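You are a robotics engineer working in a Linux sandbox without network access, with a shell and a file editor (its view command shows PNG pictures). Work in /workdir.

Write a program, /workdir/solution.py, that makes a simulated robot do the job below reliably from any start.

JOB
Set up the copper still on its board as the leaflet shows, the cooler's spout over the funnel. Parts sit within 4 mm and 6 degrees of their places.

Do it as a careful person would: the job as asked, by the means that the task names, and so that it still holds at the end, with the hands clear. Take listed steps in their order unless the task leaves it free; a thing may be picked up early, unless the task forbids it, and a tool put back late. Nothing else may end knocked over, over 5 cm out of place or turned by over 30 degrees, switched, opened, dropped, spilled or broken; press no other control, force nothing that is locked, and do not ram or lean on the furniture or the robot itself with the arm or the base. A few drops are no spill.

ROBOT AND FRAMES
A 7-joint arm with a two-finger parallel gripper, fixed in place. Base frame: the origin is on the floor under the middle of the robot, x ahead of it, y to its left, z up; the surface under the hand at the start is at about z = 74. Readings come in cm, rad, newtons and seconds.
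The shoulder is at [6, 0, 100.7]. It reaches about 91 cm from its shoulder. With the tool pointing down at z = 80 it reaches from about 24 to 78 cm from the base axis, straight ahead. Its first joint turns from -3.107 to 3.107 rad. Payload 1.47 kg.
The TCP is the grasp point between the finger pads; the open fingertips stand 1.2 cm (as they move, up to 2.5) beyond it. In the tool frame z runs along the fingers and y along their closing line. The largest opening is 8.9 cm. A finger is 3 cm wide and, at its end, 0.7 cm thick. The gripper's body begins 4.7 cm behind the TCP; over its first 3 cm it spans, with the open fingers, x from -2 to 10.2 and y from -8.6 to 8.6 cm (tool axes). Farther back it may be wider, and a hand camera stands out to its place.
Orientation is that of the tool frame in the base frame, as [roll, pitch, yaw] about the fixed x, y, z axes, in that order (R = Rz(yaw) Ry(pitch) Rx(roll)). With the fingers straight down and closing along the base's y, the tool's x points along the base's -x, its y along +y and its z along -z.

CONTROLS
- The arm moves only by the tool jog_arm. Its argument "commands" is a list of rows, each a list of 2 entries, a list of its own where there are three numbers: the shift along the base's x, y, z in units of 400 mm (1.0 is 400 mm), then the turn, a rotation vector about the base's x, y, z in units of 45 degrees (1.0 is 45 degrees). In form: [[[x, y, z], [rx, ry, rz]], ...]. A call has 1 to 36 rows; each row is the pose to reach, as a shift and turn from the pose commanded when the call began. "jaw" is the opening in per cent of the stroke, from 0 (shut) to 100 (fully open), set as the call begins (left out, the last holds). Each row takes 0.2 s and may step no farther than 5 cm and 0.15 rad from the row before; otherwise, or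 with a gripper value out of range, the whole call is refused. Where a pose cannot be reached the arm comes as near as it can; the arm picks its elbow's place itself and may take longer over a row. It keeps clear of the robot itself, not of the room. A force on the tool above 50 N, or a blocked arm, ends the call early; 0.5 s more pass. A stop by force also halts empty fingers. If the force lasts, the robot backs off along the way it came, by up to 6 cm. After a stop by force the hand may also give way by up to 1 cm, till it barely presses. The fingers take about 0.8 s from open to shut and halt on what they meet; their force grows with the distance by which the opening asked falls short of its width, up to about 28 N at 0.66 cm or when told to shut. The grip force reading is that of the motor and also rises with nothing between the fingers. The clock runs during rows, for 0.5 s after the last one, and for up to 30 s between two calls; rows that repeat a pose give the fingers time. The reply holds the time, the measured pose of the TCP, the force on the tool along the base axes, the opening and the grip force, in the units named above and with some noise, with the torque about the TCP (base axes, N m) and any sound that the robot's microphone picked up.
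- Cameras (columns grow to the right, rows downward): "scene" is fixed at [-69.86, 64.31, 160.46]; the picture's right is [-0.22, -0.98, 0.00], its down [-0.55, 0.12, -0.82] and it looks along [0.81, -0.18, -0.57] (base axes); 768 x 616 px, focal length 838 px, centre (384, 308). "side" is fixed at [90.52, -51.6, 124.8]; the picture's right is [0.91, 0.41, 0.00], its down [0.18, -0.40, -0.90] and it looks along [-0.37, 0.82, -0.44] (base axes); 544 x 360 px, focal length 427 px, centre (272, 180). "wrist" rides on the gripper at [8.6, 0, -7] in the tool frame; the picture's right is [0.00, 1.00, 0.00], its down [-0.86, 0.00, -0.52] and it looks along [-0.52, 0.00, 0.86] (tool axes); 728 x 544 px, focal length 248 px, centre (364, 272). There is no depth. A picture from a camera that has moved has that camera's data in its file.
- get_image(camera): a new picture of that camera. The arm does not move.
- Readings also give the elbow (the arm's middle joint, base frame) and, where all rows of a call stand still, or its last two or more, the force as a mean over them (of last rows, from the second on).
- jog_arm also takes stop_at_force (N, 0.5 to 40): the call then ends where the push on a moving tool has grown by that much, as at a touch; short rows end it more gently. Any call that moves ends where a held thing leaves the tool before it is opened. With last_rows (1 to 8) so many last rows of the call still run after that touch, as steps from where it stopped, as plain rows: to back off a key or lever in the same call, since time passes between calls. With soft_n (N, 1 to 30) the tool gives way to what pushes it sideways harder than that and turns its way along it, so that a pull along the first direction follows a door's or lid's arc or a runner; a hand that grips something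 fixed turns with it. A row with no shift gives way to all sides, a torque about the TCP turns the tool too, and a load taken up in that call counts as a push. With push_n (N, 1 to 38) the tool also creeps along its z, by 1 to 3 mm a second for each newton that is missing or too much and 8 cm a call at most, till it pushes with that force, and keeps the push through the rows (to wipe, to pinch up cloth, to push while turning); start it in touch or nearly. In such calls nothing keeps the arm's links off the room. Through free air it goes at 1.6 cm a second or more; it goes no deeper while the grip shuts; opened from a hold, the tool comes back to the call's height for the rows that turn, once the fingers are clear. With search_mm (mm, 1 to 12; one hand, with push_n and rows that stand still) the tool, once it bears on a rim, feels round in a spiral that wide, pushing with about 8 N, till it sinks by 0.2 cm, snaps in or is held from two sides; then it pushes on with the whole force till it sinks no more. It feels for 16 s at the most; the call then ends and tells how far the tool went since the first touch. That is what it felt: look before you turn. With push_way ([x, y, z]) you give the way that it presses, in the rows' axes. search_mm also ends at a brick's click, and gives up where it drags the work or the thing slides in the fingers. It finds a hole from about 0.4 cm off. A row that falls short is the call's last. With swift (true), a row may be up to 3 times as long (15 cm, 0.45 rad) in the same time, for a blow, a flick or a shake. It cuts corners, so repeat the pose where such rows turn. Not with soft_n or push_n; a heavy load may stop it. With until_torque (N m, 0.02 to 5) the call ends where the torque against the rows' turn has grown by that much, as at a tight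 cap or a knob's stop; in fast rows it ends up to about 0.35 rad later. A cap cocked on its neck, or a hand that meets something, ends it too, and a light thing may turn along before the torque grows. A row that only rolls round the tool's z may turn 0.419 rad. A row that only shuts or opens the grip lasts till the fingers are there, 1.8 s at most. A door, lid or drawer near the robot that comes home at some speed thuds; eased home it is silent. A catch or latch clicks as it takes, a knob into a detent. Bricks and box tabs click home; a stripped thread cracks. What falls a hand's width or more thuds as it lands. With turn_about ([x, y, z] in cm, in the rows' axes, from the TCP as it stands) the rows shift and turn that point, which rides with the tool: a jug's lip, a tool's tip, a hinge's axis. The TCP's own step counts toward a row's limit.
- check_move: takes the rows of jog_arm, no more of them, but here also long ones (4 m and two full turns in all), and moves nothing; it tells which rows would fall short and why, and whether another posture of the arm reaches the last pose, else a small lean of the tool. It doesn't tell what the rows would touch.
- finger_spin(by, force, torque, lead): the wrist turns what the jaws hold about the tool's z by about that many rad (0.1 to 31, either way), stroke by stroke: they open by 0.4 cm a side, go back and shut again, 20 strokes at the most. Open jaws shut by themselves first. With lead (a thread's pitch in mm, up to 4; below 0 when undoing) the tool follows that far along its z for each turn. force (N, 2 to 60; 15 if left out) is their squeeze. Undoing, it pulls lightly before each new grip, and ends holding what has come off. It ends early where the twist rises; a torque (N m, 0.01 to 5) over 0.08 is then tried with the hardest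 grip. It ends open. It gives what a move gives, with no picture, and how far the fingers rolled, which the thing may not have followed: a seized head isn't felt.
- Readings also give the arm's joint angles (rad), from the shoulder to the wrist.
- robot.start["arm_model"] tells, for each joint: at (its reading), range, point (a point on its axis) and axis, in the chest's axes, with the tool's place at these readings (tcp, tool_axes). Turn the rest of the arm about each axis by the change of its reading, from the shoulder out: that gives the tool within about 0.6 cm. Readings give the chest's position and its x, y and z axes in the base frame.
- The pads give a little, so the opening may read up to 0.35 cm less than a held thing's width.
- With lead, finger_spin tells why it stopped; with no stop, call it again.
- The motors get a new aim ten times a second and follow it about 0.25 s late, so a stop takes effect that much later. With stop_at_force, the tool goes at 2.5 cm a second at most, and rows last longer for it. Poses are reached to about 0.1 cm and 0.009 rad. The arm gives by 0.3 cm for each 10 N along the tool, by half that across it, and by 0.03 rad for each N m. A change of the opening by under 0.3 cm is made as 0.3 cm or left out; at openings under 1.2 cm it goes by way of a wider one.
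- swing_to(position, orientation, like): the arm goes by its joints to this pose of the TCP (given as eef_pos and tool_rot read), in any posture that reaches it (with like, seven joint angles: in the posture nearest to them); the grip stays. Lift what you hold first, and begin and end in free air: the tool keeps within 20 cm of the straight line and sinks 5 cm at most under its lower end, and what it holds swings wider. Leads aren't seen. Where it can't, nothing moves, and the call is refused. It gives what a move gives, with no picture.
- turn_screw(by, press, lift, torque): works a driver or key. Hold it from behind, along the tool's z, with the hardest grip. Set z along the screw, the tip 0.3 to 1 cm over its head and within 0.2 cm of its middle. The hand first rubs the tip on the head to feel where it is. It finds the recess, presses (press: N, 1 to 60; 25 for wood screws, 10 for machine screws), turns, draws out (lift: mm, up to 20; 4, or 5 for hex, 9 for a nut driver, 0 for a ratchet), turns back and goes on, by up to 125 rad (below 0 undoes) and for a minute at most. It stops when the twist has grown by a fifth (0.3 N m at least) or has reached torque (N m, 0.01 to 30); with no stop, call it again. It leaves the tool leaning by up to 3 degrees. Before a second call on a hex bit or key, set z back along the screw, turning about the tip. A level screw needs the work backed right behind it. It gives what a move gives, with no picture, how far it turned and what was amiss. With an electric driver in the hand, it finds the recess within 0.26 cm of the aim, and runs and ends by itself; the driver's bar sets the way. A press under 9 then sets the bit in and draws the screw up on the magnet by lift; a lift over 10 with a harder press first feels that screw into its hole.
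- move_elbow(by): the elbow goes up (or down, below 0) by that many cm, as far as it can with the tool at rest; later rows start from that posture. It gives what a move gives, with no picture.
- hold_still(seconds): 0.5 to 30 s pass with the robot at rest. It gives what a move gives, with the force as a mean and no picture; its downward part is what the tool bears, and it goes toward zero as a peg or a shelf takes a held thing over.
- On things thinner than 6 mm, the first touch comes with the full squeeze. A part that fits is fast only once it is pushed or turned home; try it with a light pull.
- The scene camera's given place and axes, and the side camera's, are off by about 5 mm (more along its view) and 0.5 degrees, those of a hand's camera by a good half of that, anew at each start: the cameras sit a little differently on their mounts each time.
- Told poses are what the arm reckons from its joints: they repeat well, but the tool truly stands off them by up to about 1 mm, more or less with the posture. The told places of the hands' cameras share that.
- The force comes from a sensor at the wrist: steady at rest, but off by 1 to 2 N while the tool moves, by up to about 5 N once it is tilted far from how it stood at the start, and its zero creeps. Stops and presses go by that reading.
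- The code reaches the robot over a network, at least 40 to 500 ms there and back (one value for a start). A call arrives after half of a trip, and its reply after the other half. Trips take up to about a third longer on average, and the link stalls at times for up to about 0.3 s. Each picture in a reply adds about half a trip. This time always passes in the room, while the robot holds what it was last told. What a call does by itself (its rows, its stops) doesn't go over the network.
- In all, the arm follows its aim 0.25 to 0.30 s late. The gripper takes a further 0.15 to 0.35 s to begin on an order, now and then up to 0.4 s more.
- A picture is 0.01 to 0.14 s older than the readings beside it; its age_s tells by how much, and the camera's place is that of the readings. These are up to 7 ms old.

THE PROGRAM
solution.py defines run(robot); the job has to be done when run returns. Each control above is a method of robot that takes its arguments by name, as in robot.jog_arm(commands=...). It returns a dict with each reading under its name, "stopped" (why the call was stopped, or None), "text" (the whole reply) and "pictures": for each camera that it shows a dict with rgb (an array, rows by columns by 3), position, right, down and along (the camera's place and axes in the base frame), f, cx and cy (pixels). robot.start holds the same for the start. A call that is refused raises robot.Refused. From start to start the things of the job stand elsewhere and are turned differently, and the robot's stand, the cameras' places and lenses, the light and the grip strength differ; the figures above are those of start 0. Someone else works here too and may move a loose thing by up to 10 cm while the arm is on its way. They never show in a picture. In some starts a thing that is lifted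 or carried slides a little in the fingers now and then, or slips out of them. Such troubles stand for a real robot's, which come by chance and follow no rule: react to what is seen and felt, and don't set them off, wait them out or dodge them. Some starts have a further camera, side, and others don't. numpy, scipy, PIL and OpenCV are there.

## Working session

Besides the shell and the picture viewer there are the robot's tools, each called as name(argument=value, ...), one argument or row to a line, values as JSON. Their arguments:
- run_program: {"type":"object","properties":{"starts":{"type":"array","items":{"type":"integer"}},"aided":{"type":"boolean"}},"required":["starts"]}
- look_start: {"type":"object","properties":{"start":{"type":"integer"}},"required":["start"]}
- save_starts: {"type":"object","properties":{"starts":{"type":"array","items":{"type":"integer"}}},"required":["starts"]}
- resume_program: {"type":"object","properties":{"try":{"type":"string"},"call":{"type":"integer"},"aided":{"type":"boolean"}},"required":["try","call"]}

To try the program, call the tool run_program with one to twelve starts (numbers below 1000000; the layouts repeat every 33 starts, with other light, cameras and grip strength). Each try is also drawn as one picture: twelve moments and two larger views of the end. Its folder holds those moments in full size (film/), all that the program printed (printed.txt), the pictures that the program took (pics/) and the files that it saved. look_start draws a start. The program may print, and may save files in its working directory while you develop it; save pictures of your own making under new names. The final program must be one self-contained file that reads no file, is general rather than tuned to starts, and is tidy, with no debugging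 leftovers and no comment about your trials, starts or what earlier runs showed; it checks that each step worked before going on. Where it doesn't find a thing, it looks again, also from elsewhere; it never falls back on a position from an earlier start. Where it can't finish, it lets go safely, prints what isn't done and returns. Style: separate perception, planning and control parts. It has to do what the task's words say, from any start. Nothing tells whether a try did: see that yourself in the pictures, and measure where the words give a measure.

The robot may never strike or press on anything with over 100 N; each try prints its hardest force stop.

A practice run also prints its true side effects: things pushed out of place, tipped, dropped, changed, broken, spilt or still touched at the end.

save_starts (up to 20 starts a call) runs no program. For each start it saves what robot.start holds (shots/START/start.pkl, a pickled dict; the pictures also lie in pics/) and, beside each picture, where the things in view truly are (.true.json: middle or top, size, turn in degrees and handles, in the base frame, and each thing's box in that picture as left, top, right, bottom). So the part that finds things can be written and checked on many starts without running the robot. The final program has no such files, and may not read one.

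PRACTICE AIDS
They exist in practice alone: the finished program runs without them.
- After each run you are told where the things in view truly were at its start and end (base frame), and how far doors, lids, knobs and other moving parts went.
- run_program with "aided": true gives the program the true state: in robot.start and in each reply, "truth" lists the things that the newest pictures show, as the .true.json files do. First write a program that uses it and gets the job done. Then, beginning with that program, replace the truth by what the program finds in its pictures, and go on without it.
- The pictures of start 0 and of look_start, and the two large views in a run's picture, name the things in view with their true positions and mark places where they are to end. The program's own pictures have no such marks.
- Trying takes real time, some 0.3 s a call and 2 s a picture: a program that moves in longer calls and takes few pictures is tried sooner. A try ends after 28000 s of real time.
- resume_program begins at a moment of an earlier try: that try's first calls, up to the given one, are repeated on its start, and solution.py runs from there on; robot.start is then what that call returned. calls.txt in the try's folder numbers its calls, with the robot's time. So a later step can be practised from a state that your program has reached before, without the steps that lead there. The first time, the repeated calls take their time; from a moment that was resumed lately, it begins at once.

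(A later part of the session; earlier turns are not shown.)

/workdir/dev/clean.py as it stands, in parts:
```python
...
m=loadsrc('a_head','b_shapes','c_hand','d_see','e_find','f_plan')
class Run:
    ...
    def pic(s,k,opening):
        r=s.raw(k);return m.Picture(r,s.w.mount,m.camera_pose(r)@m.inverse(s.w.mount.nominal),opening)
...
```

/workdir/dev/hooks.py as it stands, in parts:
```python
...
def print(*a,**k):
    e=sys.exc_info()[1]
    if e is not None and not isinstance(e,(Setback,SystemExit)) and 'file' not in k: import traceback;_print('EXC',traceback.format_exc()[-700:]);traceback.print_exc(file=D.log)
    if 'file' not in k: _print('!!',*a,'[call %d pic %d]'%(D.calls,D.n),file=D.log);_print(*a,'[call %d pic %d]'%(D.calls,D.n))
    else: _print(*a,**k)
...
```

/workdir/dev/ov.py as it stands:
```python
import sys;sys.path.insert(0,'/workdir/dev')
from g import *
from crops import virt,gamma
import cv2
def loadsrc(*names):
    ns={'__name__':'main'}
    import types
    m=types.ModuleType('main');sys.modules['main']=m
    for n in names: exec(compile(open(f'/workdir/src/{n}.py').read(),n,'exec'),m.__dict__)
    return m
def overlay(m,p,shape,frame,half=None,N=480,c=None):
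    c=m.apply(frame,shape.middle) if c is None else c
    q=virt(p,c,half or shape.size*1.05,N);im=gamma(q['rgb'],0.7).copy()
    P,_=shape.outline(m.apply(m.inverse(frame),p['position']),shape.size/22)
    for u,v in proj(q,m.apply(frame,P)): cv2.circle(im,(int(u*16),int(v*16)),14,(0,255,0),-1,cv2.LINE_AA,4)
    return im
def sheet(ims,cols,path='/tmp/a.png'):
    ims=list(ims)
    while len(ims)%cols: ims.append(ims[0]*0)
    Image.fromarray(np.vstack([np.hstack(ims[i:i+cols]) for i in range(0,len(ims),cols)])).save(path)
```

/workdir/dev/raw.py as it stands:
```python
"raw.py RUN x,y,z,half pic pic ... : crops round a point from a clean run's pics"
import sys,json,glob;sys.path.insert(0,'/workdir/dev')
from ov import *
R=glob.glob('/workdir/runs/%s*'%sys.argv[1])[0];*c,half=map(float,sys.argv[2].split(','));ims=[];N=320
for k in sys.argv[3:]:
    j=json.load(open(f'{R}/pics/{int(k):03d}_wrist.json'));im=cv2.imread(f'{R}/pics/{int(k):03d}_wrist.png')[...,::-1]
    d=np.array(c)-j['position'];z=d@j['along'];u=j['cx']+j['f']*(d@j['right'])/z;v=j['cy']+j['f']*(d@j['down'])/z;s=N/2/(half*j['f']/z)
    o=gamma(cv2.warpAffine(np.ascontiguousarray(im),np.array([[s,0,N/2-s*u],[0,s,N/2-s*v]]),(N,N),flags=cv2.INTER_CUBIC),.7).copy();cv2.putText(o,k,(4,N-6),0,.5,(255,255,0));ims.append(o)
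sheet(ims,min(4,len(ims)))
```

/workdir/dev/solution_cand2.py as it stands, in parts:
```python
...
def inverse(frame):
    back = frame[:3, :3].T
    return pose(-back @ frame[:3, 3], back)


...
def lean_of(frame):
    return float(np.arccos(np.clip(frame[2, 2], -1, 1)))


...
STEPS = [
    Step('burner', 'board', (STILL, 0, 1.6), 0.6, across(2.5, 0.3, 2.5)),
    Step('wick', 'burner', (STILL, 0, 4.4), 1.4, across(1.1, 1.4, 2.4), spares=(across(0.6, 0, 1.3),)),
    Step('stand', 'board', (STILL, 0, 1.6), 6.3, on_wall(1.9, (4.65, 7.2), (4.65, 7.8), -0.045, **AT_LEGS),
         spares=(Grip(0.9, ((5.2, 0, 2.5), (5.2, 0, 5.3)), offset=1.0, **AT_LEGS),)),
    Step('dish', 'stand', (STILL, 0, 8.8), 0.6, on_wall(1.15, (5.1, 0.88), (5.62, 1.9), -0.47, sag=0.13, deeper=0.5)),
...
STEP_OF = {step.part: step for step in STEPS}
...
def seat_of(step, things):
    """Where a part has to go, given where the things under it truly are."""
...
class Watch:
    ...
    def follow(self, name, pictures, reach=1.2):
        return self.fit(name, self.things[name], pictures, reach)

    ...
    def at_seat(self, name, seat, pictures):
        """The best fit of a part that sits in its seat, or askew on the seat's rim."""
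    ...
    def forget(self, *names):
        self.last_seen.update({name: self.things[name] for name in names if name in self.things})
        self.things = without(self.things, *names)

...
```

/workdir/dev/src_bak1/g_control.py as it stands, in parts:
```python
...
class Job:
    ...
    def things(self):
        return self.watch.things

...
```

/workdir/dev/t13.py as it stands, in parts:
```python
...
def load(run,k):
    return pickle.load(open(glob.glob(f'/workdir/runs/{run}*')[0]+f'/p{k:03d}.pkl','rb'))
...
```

```bash
cd /workdir; cat src/b_shapes.py
```

```text
# ======================================================================================
# The parts
# ======================================================================================

E = 'edge'
LEGS = np.radians([45, 135, 225, 315])
STILL, COOLER, RECEIVER = -12.5, 7.0, 15.7  # where the three stacks stand along the board


def board_ring(along, inner, outer):
    profile = [(inner - 0.15, 1.6, None), (outer, 1.6, None), (outer, 2.2, 'brass', E), (inner, 2.2, None, E)]
    return Lathe(profile, at=(along, 0, 0), outlined=False)


def rack_hole(along, radius):
    profile = [(0, 1.5, None), (radius, 1.5, None), (radius, 1.6, None, E), (0, 1.6, None)]
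    return Lathe(profile, at=(along, 0, 0), outlined=False)


SHAPES = {
    'board': Shape(
        Block((-20, -7.5, 0), (20, 7.5, 1.55), 'wood', 'top'),
        board_ring(STILL, 5.85, 6.2), board_ring(STILL, 2.75, 3.1),
        board_ring(COOLER, 4.2, 4.58), board_ring(RECEIVER, 2.75, 3.1)),
    'burner': Shape(Lathe([
        (0, 0, 'brass'), (2.5, 0, 'brass', E), (2.5, 2.5, 'brass'), (2.45, 2.75, 'brass'), (2.25, 3.05, 'brass'),
        (1.7, 3.45, 'brass'), (1.2, 3.65, 'brass'), (1.2, 4.2, 'brass', E), (0.9, 4.2, None, E), (0.7, 3.8, None),
        (0.7, 2.5, None), (0, 2.5, None)])),
    'wick': Shape(Lathe([
        (0, 0, 'brass'), (0.6, 0, 'brass', E), (0.6, 1.4, 'brass'), (1.1, 1.4, 'brass', E), (1.1, 2.4, 'brass', E),
        (0.42, 2.6, 'cotton', E), (0.44, 3.42, 'cotton', E), (0, 3.5, None)])),
    'stand': Shape(
        Lathe([(4.88, 0, None, E), (5.6, 0, 'iron', E), (5.6, 0.6, 'iron', E), (4.88, 0.6, 'iron', E)], outlined=False),
        Lathe([(4.0, 7.2, None, E), (5.6, 7.2, 'iron', E), (5.6, 7.8, 'iron', E), (4.15, 7.8, 'iron', E),
               (4.0, 7.6, 'iron')], outlined=False),
        *[Block((4.92, -0.45, 0.6), (5.5, 0.45, 7.2), 'iron', 'upright', rot_z(a)) for a in LEGS]),
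    'dish': Shape(Lathe([
        (0, 0, 'clay'), (3.9, 0, 'clay'), (3.9, 0.6, 'clay'), (5.6, 0.6, 'clay'), (5.8, 0.9, 'clay'),
        (5.8, 2.0, 'clay', E), (5.37, 2.0, 'clay', E), (4.7, 1.0, 'clay', E), (0, 1.0, None)])),
    'pot': Shape(Lathe([
        (0, 0, 'copper'), (4.2, 0, 'copper'), (5.27, 1.3, 'copper'), (5.8, 2.9, 'copper'), (5.8, 3.5, 'copper'),
        (5.6, 4.45, 'copper'), (4.6, 6.0, 'copper'), (2.9, 7.1, 'copper', E), (2.9, 8.4, 'copper', E),
        (2.65, 8.4, 'lining', E), (2.55, 6.9, 'lining'), (0, 6.9, None)])),
    'column': Shape(Lathe([
        (1.97, 0, 'copper'), (2.3, 0, 'copper', E), (2.5, 0.3, 'copper'), (2.5, 1.1, 'copper'),
        (2.9, 1.15, 'copper', E), (2.9, 5.8, 'copper', E), (2.65, 5.8, 'lining', E), (2.55, 1.65, 'lining'),
        (1.97, 1.65, 'lining')])),
    'basket': Shape(Lathe([
        (0, 0, 'steel'), (2.45, 0, 'steel', E), (2.45, 2.65, 'lavender', E), (0.3, 2.65, 'steel'), (0.3, 4.55, 'steel'),
        (0.7, 4.6, 'steel', E), (0.7, 5.8, 'steel', E), (0.5, 6.0, 'steel', E), (0, 6.0, None)])),
    'helmet': Shape(Lathe([
        (0, 0, 'copper'), (2.35, 0, 'copper', E), (2.5, 0.3, 'copper'), (2.5, 1.1, 'copper'), (2.88, 1.1, 'copper'),
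        (2.88, 1.65, 'copper'), (3.42, 2.5, 'copper'), (3.6, 3.25, 'copper'), (3.37, 4.1, 'copper'),
        (2.55, 5.05, 'copper'), (1.15, 5.9, 'copper', E), (1.15, 7.4, 'copper', E), (0.9, 7.4, 'lining', E),
        (0.72, 7.0, 'lining'), (0.72, 5.45, 'lining'), (0, 5.45, None)])),
    'flask': Shape(Lathe([
        (0, 0, 'glass'), (2.3, 0, 'glass'), (2.5, 0.3, 'glass'), (2.52, 0.8, 'lavender', E), (2.52, 2.2, 'glass', E),
        (2.5, 2.4, 'glass'), (2.4, 2.8, 'glass'), (2.1, 3.3, 'glass'), (1.6, 3.85, 'glass'), (1.2, 4.3, 'glass'),
        (1.2, 5.6, 'glass', E), (0.9, 5.6, 'glass', E), (0.9, 4.3, 'glass'), (0, 4.3, None)])),
    'funnel': Shape(Lathe([
        (0.4, 0, 'white'), (0.82, 0, 'white', E), (0.82, 1.5, None), (1.2, 1.5, 'white'), (2.2, 3.0, 'white', E),
        (2.2, 3.8, 'white', E), (1.88, 3.8, 'white', E), (1.88, 3.2, 'white'), (0.45, 1.55, None)])),
    'pedestal': Shape(Lathe([
        (0, 0, 'beech'), (4.0, 0, 'beech', E), (4.0, 1.0, 'beech', E), (2.4, 1.8, 'beech'), (2.1, 2.2, 'beech'),
        (2.1, 7.0, 'beech'), (2.5, 7.4, 'beech'), (4.0, 8.1, 'beech', E), (4.0, 9.2, 'beech', E),
        (3.22, 9.2, 'beech', E), (2.92, 8.5, 'beech'), (0, 8.5, None)])),
    'bucket': Shape(
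        Lathe([(0, 0, 'copper'), (2.8, 0, 'copper'), (2.8, 0.6, 'copper'), (3.96, 0.68, 'copper', E),
               (4.6, 8.6, 'copper', E), (4.28, 8.6, 'lining', E), (3.65, 1.0, 'lining'), (0, 1.0, None)]),
        Tube([(4.1, 0, 2.2), (8.2, 0, 2.15), (8.8, 0, 1.5), (8.75, 0, 0.5)], 0.35, 'brass')),
    'coil': Shape(
        Lathe([(0, 0, 'copper'), (3.55, 0, 'copper', E), (3.55, 0.4, 'copper', E), (0, 0.4, None)], outlined=False),
        Lathe([(2.25, 0.5, None), (3.0, 0.5, 'copper'), (3.0, 6.3, 'copper'), (2.25, 6.3, 'copper')], outlined=False),
        Lathe([(0, 6.3, None), (0.5, 6.3, 'copper'), (0.5, 9.2, None), (1.15, 9.7, 'brass', E),
               (1.15, 11.6, 'brass', E), (0.9, 11.6, 'brass', E), (0.72, 11.2, None), (0.72, 9.8, None),
               (0, 9.8, None)])),
    'pipe': Shape(
        Tube([(-8.7, 0, 8.87), (-3.5, 0, 10.6), (4.2, 0, 8.92), (8.7, 0, 6.45), (9.73, 0, 4.5), (9.75, 0, 1.7)],
             0.6, 'copper'),
        Lathe([(0, 5.8, None), (0.6, 5.8, None), (0.6, 7.0, None), (1.15, 7.0, 'brass'), (1.15, 7.3, 'brass', E),
               (1.0, 7.3, 'brass'), (1.0, 10.6, 'brass', E), (0.55, 10.6, None, E), (0.5, 9.0, None), (0, 9.0, None)],
              at=(-9.75, 0, 0)),
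        Lathe([(0, 0, None), (0.6, 0, None), (0.6, 1.2, None), (1.15, 1.2, 'brass', E), (1.15, 1.65, 'brass', E),
               (0, 1.65, None)], at=(9.75, 0, 0), outlined=False)),
    'thermometer': Shape(Lathe([
        (0, 0, 'steel'), (0.38, 0, 'steel'), (0.38, 1.6, 'steel'), (0.75, 1.6, 'steel'), (0.75, 2.4, 'steel'),
        (1.6, 2.4, 'steel', E), (1.6, 3.5, 'steel', E), (1.42, 3.53, 'white', E), (0, 3.53, None)])),
    'cradle': Shape(
        Block((-8.1, -1.6, -0.4), (8.3, 1.6, 0.4), 'oak', 'top'), Block((-11.4, -1.6, -0.4), (-8.1, 1.6, 7.0), 'oak'),
        Block((8.3, -1.6, -0.4), (11.5, 1.6, 1.2), 'oak', 'top')),
    'rack': Shape(
        Block((-7.5, -2, 0), (7.5, 2, 1.6), 'oak', 'top'), rack_hole(-5, 0.7), rack_hole(0, 0.42), rack_hole(5, 0.9)),
    'leaflet': Shape(Block((-21.1, 0, -0.2), (21.1, 30.0, 0.1), 'paper', 'top', rot_x(np.radians(60.5)))),
}

# Mean and spread of log(red / green), log(blue / green) and log(brightness), less those of the bench.
COLOURS = {
    'bench': ((0.0, 0.0, -0.1), (0.035, 0.035, 0.3)),
    'beech': ((0.25, -0.45, 0.38), (0.07, 0.08, 0.35)),
    'brass': ((0.25, -0.65, -0.4), (0.13, 0.28, 0.55)),
    'deep brass': ((0.5, -1.25, -1.05), (0.1, 0.27, 0.35)),
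    'glinting brass': ((0.04, -0.22, 0.78), (0.05, 0.1, 0.22)),
    'clay': ((0.49, -0.37, 0.15), (0.07, 0.08, 0.3)),
    'copper': ((0.54, -0.45, -0.7), (0.2, 0.27, 0.55)),
    'cotton': ((0.08, -0.16, 0.35), (0.045, 0.08, 0.3)),
    'glass': ((-0.07, 0.1, -0.4), (0.08, 0.08, 0.35)),
    'iron': ((0.04, -0.01, -0.8), (0.05, 0.05, 0.28)),
    'lavender': ((0.13, 0.29, 0.0), (0.06, 0.1, 0.45)),
    'lining': ((0.28, -0.17, -0.95), (0.17, 0.14, 0.45)),
    'oak': ((0.4, -0.38, -0.15), (0.06, 0.09, 0.38)),
    'paper': ((0.04, -0.07, 0.7), (0.07, 0.09, 0.3)),
    'steel': ((0.0, 0.0, -0.3), (0.06, 0.06, 0.6)),
    'white': ((0.03, -0.05, 0.62), (0.06, 0.08, 0.35)),
    'wood': ((0.43, -0.37, -0.5), (0.07, 0.11, 0.3)),
}

SPINS = 24
TILTS = tuple(np.radians([0, 10, -10, 20, -20, 30, -30, 38, -38, 45, -45, 52, -52, 60, -60, 68, -68, 78, -78,
                          90, -90, 105, -105, 120, -120, 135, -135, 150, -150, 165, 180]))
PLACE_TOLERANCE = 0.4
TURN_TOLERANCE = np.radians(4.5)


@dataclass
class Grip:
    """Where a part is held: the pads, `width` apart along the y of `axes`, bear along the line `band`.

    `fold` tells how many turns about its axis leave the part the same, `spins` at how many it can be
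    taken. The hand may turn about the closing line by `tilts` and lean sideways by `rolls`, and the
    band may lie up to `offset` from the pads' middle. In a `pinch` the fingers hold a wall, from which
    the part may `sag`. With `deeper`, they go on by up to that much, until they touch.
    """
    width: float
    band: tuple
    fold: int = SPINS
    spins: int = SPINS
    axes: np.ndarray = field(default_factory=lambda: np.eye(3))
    tilts: tuple = TILTS
    rolls: tuple = (0,)
    roll_axis: tuple = (1, 0, 0)
    offset: float = 0.0
    pinch: bool = False
    sag: float = 0.0
    deeper: float = 0.0


def across(radius, low, high, **more):
    """A grip across a round stretch of a part."""
    return Grip(2 * radius, ((0, 0, low), (0, 0, high)), offset=1.0, **more)


def on_wall(width, low, high, roll, **more):
    """A pinch of a wall, between two of its (radius, height) points."""
    return Grip(width, ((0, *low), (0, *high)), rolls=(roll,), pinch=True, **more)


def in_bend(start, end):
    """A grip on the pipe between two of its (x, z) points, with the fingers closing in the plane of its bend."""
    ends = np.insert([start, end], 1, 0.0, axis=1)
    along = unit(ends[1] - ends[0])
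    axes = np.c_[(0, 1, 0), np.cross(along, (0, 1, 0)), along]
    return Grip(1.2, tuple(ends @ axes), fold=1, spins=1, axes=axes, offset=1.0, deeper=0.3)


@dataclass(eq=False)
class Step:
    """One step of the leaflet: `part` is lowered by `entry` into its place on `base`.

    `place` is given in the board's frame. `play` is how far the part can be off its base's axis.
    `spares` are further grips, for a part that has fallen over. A step with a `spot` sets the part
    aside there instead. `shunned` are tool poses in which the hand has been blocked.
    """
    part: str
    base: str
    place: tuple
    entry: float
    grip: Grip
    play: float = 0.0
    spares: tuple = ()
    spot: np.ndarray = None
    shunned: tuple = ()

    @property
    def rise(self):
        """How high over its place the part is lined up."""
        return self.entry + 2.0

    @property
    def bases(self):
        return () if self.spot is not None else (self.base, 'coil') if self.part == 'pipe' else (self.base,)

    @property
    def socketed(self):
        """Whether the part has to find its way into something: its seat, or the pipe's cradle."""
        return self.spot is None or (self.part == 'pipe' and not is_tipped(self.spot))

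    def aside(self, spot):
        return replace(self, entry=1.5, spot=spot)


AT_LEGS = {'fold': 4, 'spins': 4, 'axes': rot_z(LEGS[0])}
STEPS = [
    Step('burner', 'board', (STILL, 0, 1.6), 0.6, across(2.5, 0.3, 2.5)),
    Step('wick', 'burner', (STILL, 0, 4.4), 1.4, across(1.1, 1.4, 2.4), spares=(across(0.6, 0, 1.3),)),
    Step('stand', 'board', (STILL, 0, 1.6), 6.3, on_wall(1.9, (4.65, 7.2), (4.65, 7.8), -0.045, **AT_LEGS),
         spares=(Grip(0.9, ((5.2, 0, 2.5), (5.2, 0, 5.3)), offset=1.0, **AT_LEGS),)),
    Step('dish', 'stand', (STILL, 0, 8.8), 0.6, on_wall(1.15, (5.1, 0.88), (5.62, 1.9), -0.47, sag=0.13, deeper=0.5)),
    Step('pot', 'dish', (STILL, 0, 9.8), 1.0, across(2.95, 7.1, 8.4), play=0.2),
    Step('column', 'pot', (STILL, 0, 17.0), 1.1, across(2.9, 1.2, 5.8)),
    Step('basket', 'column', (STILL, 0, 18.6), 4.2, across(0.7, 4.6, 5.8), spares=(across(2.45, 0.2, 2.5),)),
    Step('helmet', 'column', (STILL, 0, 21.6), 3.0, across(1.15, 5.9, 7.4), spares=(across(3.6, 2.8, 3.7),)),
    Step('flask', 'board', (RECEIVER, 0, 1.6), 0.6, across(1.2, 4.3, 5.6), spares=(across(2.52, 0.5, 2.3),)),
    Step('funnel', 'flask', (RECEIVER, 0, 5.7), 1.5, across(2.2, 3.0, 3.8), spares=(across(0.82, 0, 1.5),)),
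    Step('pedestal', 'board', (COOLER, 0, 1.6), 0.6, across(4.0, 8.1, 9.2), spares=(across(2.1, 3.0, 6.2),)),
    Step('bucket', 'pedestal', (COOLER, 0, 10.2), 0.6, on_wall(0.7, (4.2, 6.0), (4.4, 8.6), -0.08, fold=1),
         spares=(across(4.08, 0.8, 2.2, fold=1),)),
    Step('coil', 'bucket', (COOLER, 0, 11.3), 7.6, across(1.15, 9.7, 11.6), spares=(across(3.0, 2.5, 6.0),)),
    Step('pipe', 'helmet', ((STILL + COOLER) / 2, 0, 21.7), 1.2,
         Grip(1.2, ((-2.6, 0, 10.4), (1.4, 0, 9.53)), fold=1, spins=1,
              rolls=tuple(np.radians([0, 15, -15, 30, -30, 45, -45])), roll_axis=(0.977, 0, -0.213)),
         spares=(in_bend((1.4, 9.53), (-2.6, 10.4)), in_bend((-7.4, 9.3), (-4.2, 10.37)),
                 in_bend((8.0, 6.83), (4.9, 8.54)))),
    Step('thermometer', 'pipe', (STILL, 0, 30.75), 1.6, across(1.6, 2.4, 3.5), spares=(across(0.38, 0, 1.6),)),
]
STEP_OF = {step.part: step for step in STEPS}


def has_yaw(name):
    return name not in STEP_OF or STEP_OF[name].grip.fold < SPINS


def rests_of(name):
    """The poses in which a part can lie on a level top when it is not upright."""
    points = SHAPES[name].skin(0.25)[0]
    leans = np.radians(np.arange(-180 * has_yaw(name), 182, 2))
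    ups = np.c_[0 * leans, np.sin(leans), np.cos(leans)]
    heights = -(points @ ups.T).min(0)
    found = []
    for shift in (0, -0.4, 0.4):
        weight_height = heights + ups @ (points.mean(0) + shift * UP)
        for index in np.flatnonzero(maximum_filter(-weight_height, 9, mode='mirror') == -weight_height):
            if all(abs(wrap(leans[index] - other)) > 0.2 for other in [0, *leans[found]]):
                found.append(index)
    nearby = np.array([rot_of([x, y, 0]) for x, y in grid(*[steps(0.14 * (name == 'pipe'), 0.01)] * 2)])
    options = [nearby @ rot_x(leans[index]) for index in found]
    return [laid(name, min(near, key=lambda turn: ((points.mean(0) - points) @ turn[2]).max())) for near in options]


def laid(name, rotation):
    """The pose of a part that is turned like this and touches a level top."""
    return pose(-(SHAPES[name].skin(0.25)[0] @ rotation[2]).min() * UP, rotation)


def seat_of(step, things):
    """Where a part has to go, given where the things under it truly are."""
    if step.spot is not None:
        return step.spot
    seat = things['board'] @ pose(step.place)
    if step.part == 'pipe':
        head, foot = apply(things['helmet'], [0, 0, 7.4]), apply(things['coil'], [0, 0, 11.6])
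        return pose(np.r_[(head + foot)[:2] / 2, seat[2, 3]], rot_z(heading(foot - head)))
    if step.base != 'board':
        socket = apply(things[step.base], np.subtract(step.place, STEP_OF[step.base].place))
        off = (socket - seat[:3, 3])[:2]
        seat[:2, 3] += unit(off) * max(0.0, np.linalg.norm(off) - step.play)
    return seat


def misfit(step, things):
    """How far a part is from its place, as a share of what is allowed."""
    if any(name not in things for name in (step.part, 'board', *step.bases)):
        return np.inf
    error = inverse(seat_of(step, things)) @ things[step.part]
    turn = abs(yaw_of(error)) if step.grip.fold == 1 else 0.0
    return max(np.linalg.norm(error[:3, 3]) / PLACE_TOLERANCE, max(lean_of(error), turn) / TURN_TOLERANCE)


def has_seat(step, things):
    """Whether all that bears a part is about in its place."""
    return 'board' in things and all(base == 'board' or misfit(STEP_OF[base], things) < 3 for base in step.bases)


def steps_left(things, lenient=()):
    """The steps whose parts are not in place, or rest on parts that are not."""
    left = []
    for step in STEPS:
        if misfit(step, things) > 1 + (step.part in lenient) or any(other.part in step.bases for other in left):
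            left.append(step)
    return left
```

```bash
cd /workdir; python3 - <<'E'
import json,glob,os
R='runs/031_start1022'
for f in sorted(glob.glob(R+'/pics/*_wrist.json')):
    k=int(os.path.basename(f)[:3])
    if 150<=k<=345:
        j=json.load(open(f));print(k,[round(x) for x in j['position']],[round(x,1) for x in j['along']],j.get('t',''),end=' | ')
E
grep -n "" runs/031_start1022/calls.txt | sed -n 170,226p | cut -d: -f2- | tr '\n' ';'
```

```text
150 [66, -50, 120] [-0.0, 0.0, -1.0]  | 155 [63, -47, 121] [-0.0, 0.0, -1.0]  | 157 [39, -57, 95] [-0.4, 0.4, -0.9]  | 163 [72, -22, 92] [-0.5, 0.1, -0.9]  | 167 [72, -22, 96] [-0.5, 0.1, -0.9]  | 169 [51, -50, 92] [-0.3, 0.4, -0.9]  | 175 [72, -22, 94] [-0.5, 0.2, -0.9]  | 179 [72, -21, 98] [-0.5, 0.1, -0.9]  | 181 [61, -2, 96] [-0.5, 0.0, -0.9]  | 187 [71, -32, 94] [-0.4, 0.3, -0.9]  | 191 [71, -32, 98] [-0.4, 0.3, -0.9]  | 194 [55, -61, 97] [-0.3, 0.4, -0.9]  | 200 [55, -23, 103] [0.3, -0.4, -0.9]  | 205 [54, -23, 107] [0.3, -0.4, -0.9]  | 207 [71, -29, 117] [-0.2, 0.1, -1.0]  | 209 [38, -68, 100] [-0.3, 0.4, -0.9]  | 217 [50, -46, 107] [-0.1, 0.1, -1.0]  | 219 [50, -39, 107] [-0.1, -0.1, -1.0]  | 221 [42, -46, 107] [0.1, 0.1, -1.0]  | 226 [70, -32, 118] [-0.2, 0.1, -1.0]  | 228 [42, -67, 100] [0.4, -0.3, -0.9]  | 233 [66, -37, 120] [-0.3, -0.3, -0.9]  | 238 [68, -32, 121] [-0.3, -0.3, -0.9]  | 244 [66, -39, 109] [-0.1, 0.1, -1.0]  | 246 [69, -32, 115] [-0.1, 0.1, -1.0]  | 248 [60, -46, 115] [-0.1, 0.0, -1.0]  | 251 [31, -55, 114] [0.0, -0.0, -1.0]  | 253 [58, -31, 114] [-0.0, -0.0, -1.0]  | 255 [67, 3, 114] [0.0, -0.0, -1.0]  | 259 [46, 4, 112] [-0.1, -0.0, -1.0]  | 261 [45, -24, 111] [-0.2, 0.2, -1.0]  | 263 [23, -44, 111] [-0.1, 0.3, -1.0]  | 267 [41, -30, 105] [0.3, 0.3, -0.9]  | 271 [49, -17, 105] [-0.1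, -0.4, -0.9]  | 274 [66, -41, 116] [-0.1, 0.0, -1.0]  | 276 [70, -33, 113] [-0.0, 0.1, -1.0]  | 280 [59, -48, 116] [-0.1, 0.0, -1.0]  | 283 [3, -44, 104] [0.0, 0.3, -0.9]  | 285 [25, -32, 104] [-0.2, -0.0, -1.0]  | 287 [29, -29, 104] [0.1, 0.2, -1.0]  | 291 [42, -7, 104] [-0.2, -0.2, -1.0]  | 296 [43, -2, 104] [-0.1, 0.2, -1.0]  | 298 [40, 21, 104] [-0.2, -0.1, -1.0]  | 300 [66, 29, 112] [-0.0, -0.0, -1.0]  | 303 [70, -16, 112] [-0.0, 0.0, -1.0]  | 307 [50, -50, 112] [-0.0, 0.0, -1.0]  | 310 [8, -66, 112] [0.0, 0.0, -1.0]  | 315 [74, -20, 107] [-0.5, -0.1, -0.8]  | 320 [73, -26, 103] [-0.5, 0.1, -0.9]  | 324 [74, -25, 106] [-0.5, 0.1, -0.8]  | 328 [71, -29, 117] [-0.2, 0.1, -1.0]  | 330 [73, -24, 107] [-0.5, 0.0, -0.9]  | 336 [74, -28, 103] [-0.5, 0.2, -0.9]  | 340 [74, -28, 107] [-0.5, 0.2, -0.8]  | 342 [71, -29, 117] [-0.2, 0.1, -1.0]  | 344 [60, -33, 107] [-0.2, 0.1, -1.0]  | 170 474.6 s jog_arm;171 476.6 s jog_arm;172 476.7 s get_image;173 482.6 s jog_arm;174 482.7 s get_image;175 489.2 s jog_arm;176 489.3 s get_image;177 493.9 s jog_arm;178 495.9 s jog_arm;179 497.5 s jog_arm;180 502.2 s jog_arm;181 503.6 s jog_arm;182 505.5 s jog_arm;183 505.6 s get_image;184 509.2 s jog_arm;185 509.3 s get_image;186 515.2 s jog_arm;187 515.3 s get_image;188 546.5 s swing_to;189 547.6 s swing_to;190 551.7 s jog_arm;191 551.8 s get_image;192 560.2 s jog_arm;193 560.3 s get_image;194 565.3 s jog_arm;195 566.9 s jog_arm;196 568.5 s jog_arm;197 574.6 s jog_arm;198 574.7 s get_image;199 580.6 s jog_arm;200 582.0 s jog_arm;201 584.1 s jog_arm;202 584.1 s get_image;203 586.6 s swing_to;204 587.9 s swing_to;205 589.0 s swing_to;206 590.0 s swing_to;207 595.4 s jog_arm;208 595.5 s get_image;209 597.5 s jog_arm;210 597.5 s get_image;211 600.1 s jog_arm;212 600.2 s get_image;213 632.8 s jog_arm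;214 633.0 s get_image;215 635.8 s jog_arm;216 635.9 s get_image;217 638.6 s jog_arm;218 638.7 s get_image;219 639.9 s swing_to;220 641.0 s swing_to;221 643.3 s jog_arm;222 643.4 s get_image;223 645.7 s jog_arm;224 645.8 s get_image;225 648.3 s jog_arm;226 648.4 s get_image;
```

View /workdir/runs/031_start1022/film.png

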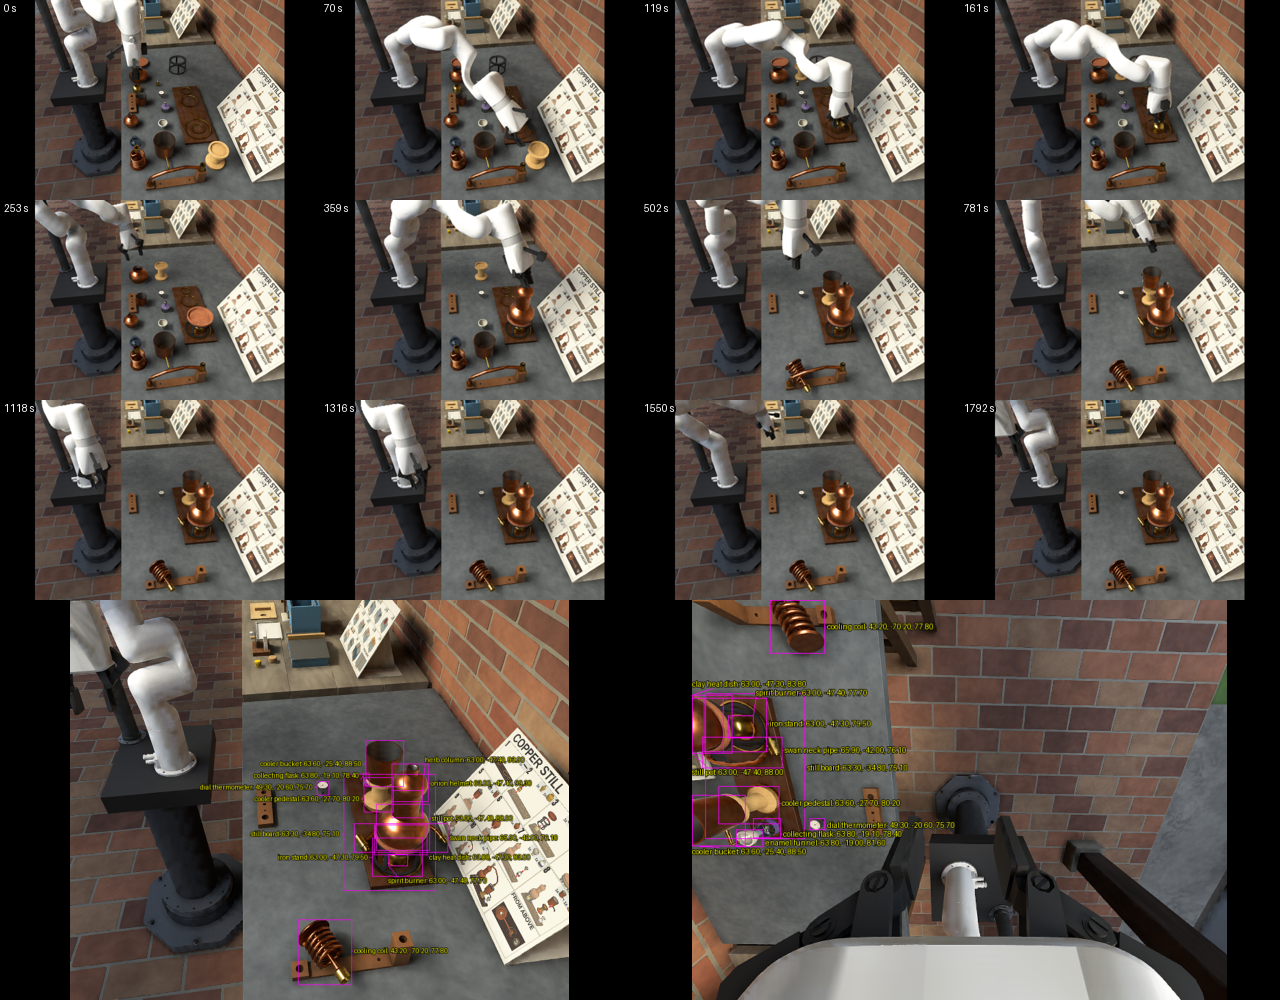

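```bash
cd /workdir; cat > dev/t25.py <<'E'
from clean import *
r=Run('031_start1022');w=r.w
print(w.missing,{k:round(v,2) for k,v in w.certainty.items()})
for s in m.STEPS[:12]:
    w.things[s.part]=m.seat_of(s,w.things)
P=[r.pic(k,8.88) for k in (217,219,221)]
w.things['board']=w.follow('board',P+[r.pic(207,8.88)]).frame
for s in m.STEPS[:12]:
    w.things[s.part]=m.seat_of(s,w.things)
w.forget('coil')
seat=m.seat_of(m.STEP_OF['coil'],w.things)
for ks in ((217,219,221),(226,),(207,),(233,),(244,246,248)):
    P=[r.pic(k,8.88 if k!=233 else 1.2) for k in ks]
    s=w.at_seat('coil',seat,P);print(ks,s.score,s.support,s.colour,s.count,(m.inverse(seat)@s.frame)[:3,3],m.lean_of(s.frame))
E
OMP_NUM_THREADS=1 python3 dev/t25.py; python3 dev/raw.py 031_start1022 63.6,-27.7,92,10 207 217 219 221 226 233 238 244
```

```text
[] {'board': 1.03, 'leaflet': 1.12, 'pedestal': 1.06, 'dish': 1.07, 'pot': 0.98, 'bucket': 1.06, 'stand': 0.97, 'cradle': 0.93, 'pipe': 1.01, 'helmet': 0.95, 'coil': 0.89, 'column': 1.0, 'burner': 0.98, 'basket': 0.88, 'flask': 0.94, 'rack': 1.09, 'funnel': 1.09, 'thermometer': 0.74, 'wick': 0.99}
(217, 219, 221) 0.44696716650070467 0.37168141592920356 0.2509525019050038 113 [-0.71  0.52  0.  ] 6.664001874625058e-08
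(226,) 0.5868662080572384 0.48854961832061067 0.3277219657887592 131 [-0.59 -0.58  1.75] 0.42683129178509693
(207,) 0.559744094488189 0.4375 0.4074803149606299 128 [-0.36 -0.46  0.67] 0.4885643288036018
(233,) 0.0 0.0 0.0 0 [0. 0. 0.] 6.828569911354543e-08
(244, 246, 248) 0.3019883010104152 0.20388349514563106 0.3270160195492805 206 [ 0.31  0.14 -0.  ] 7.146345858741881e-08
```

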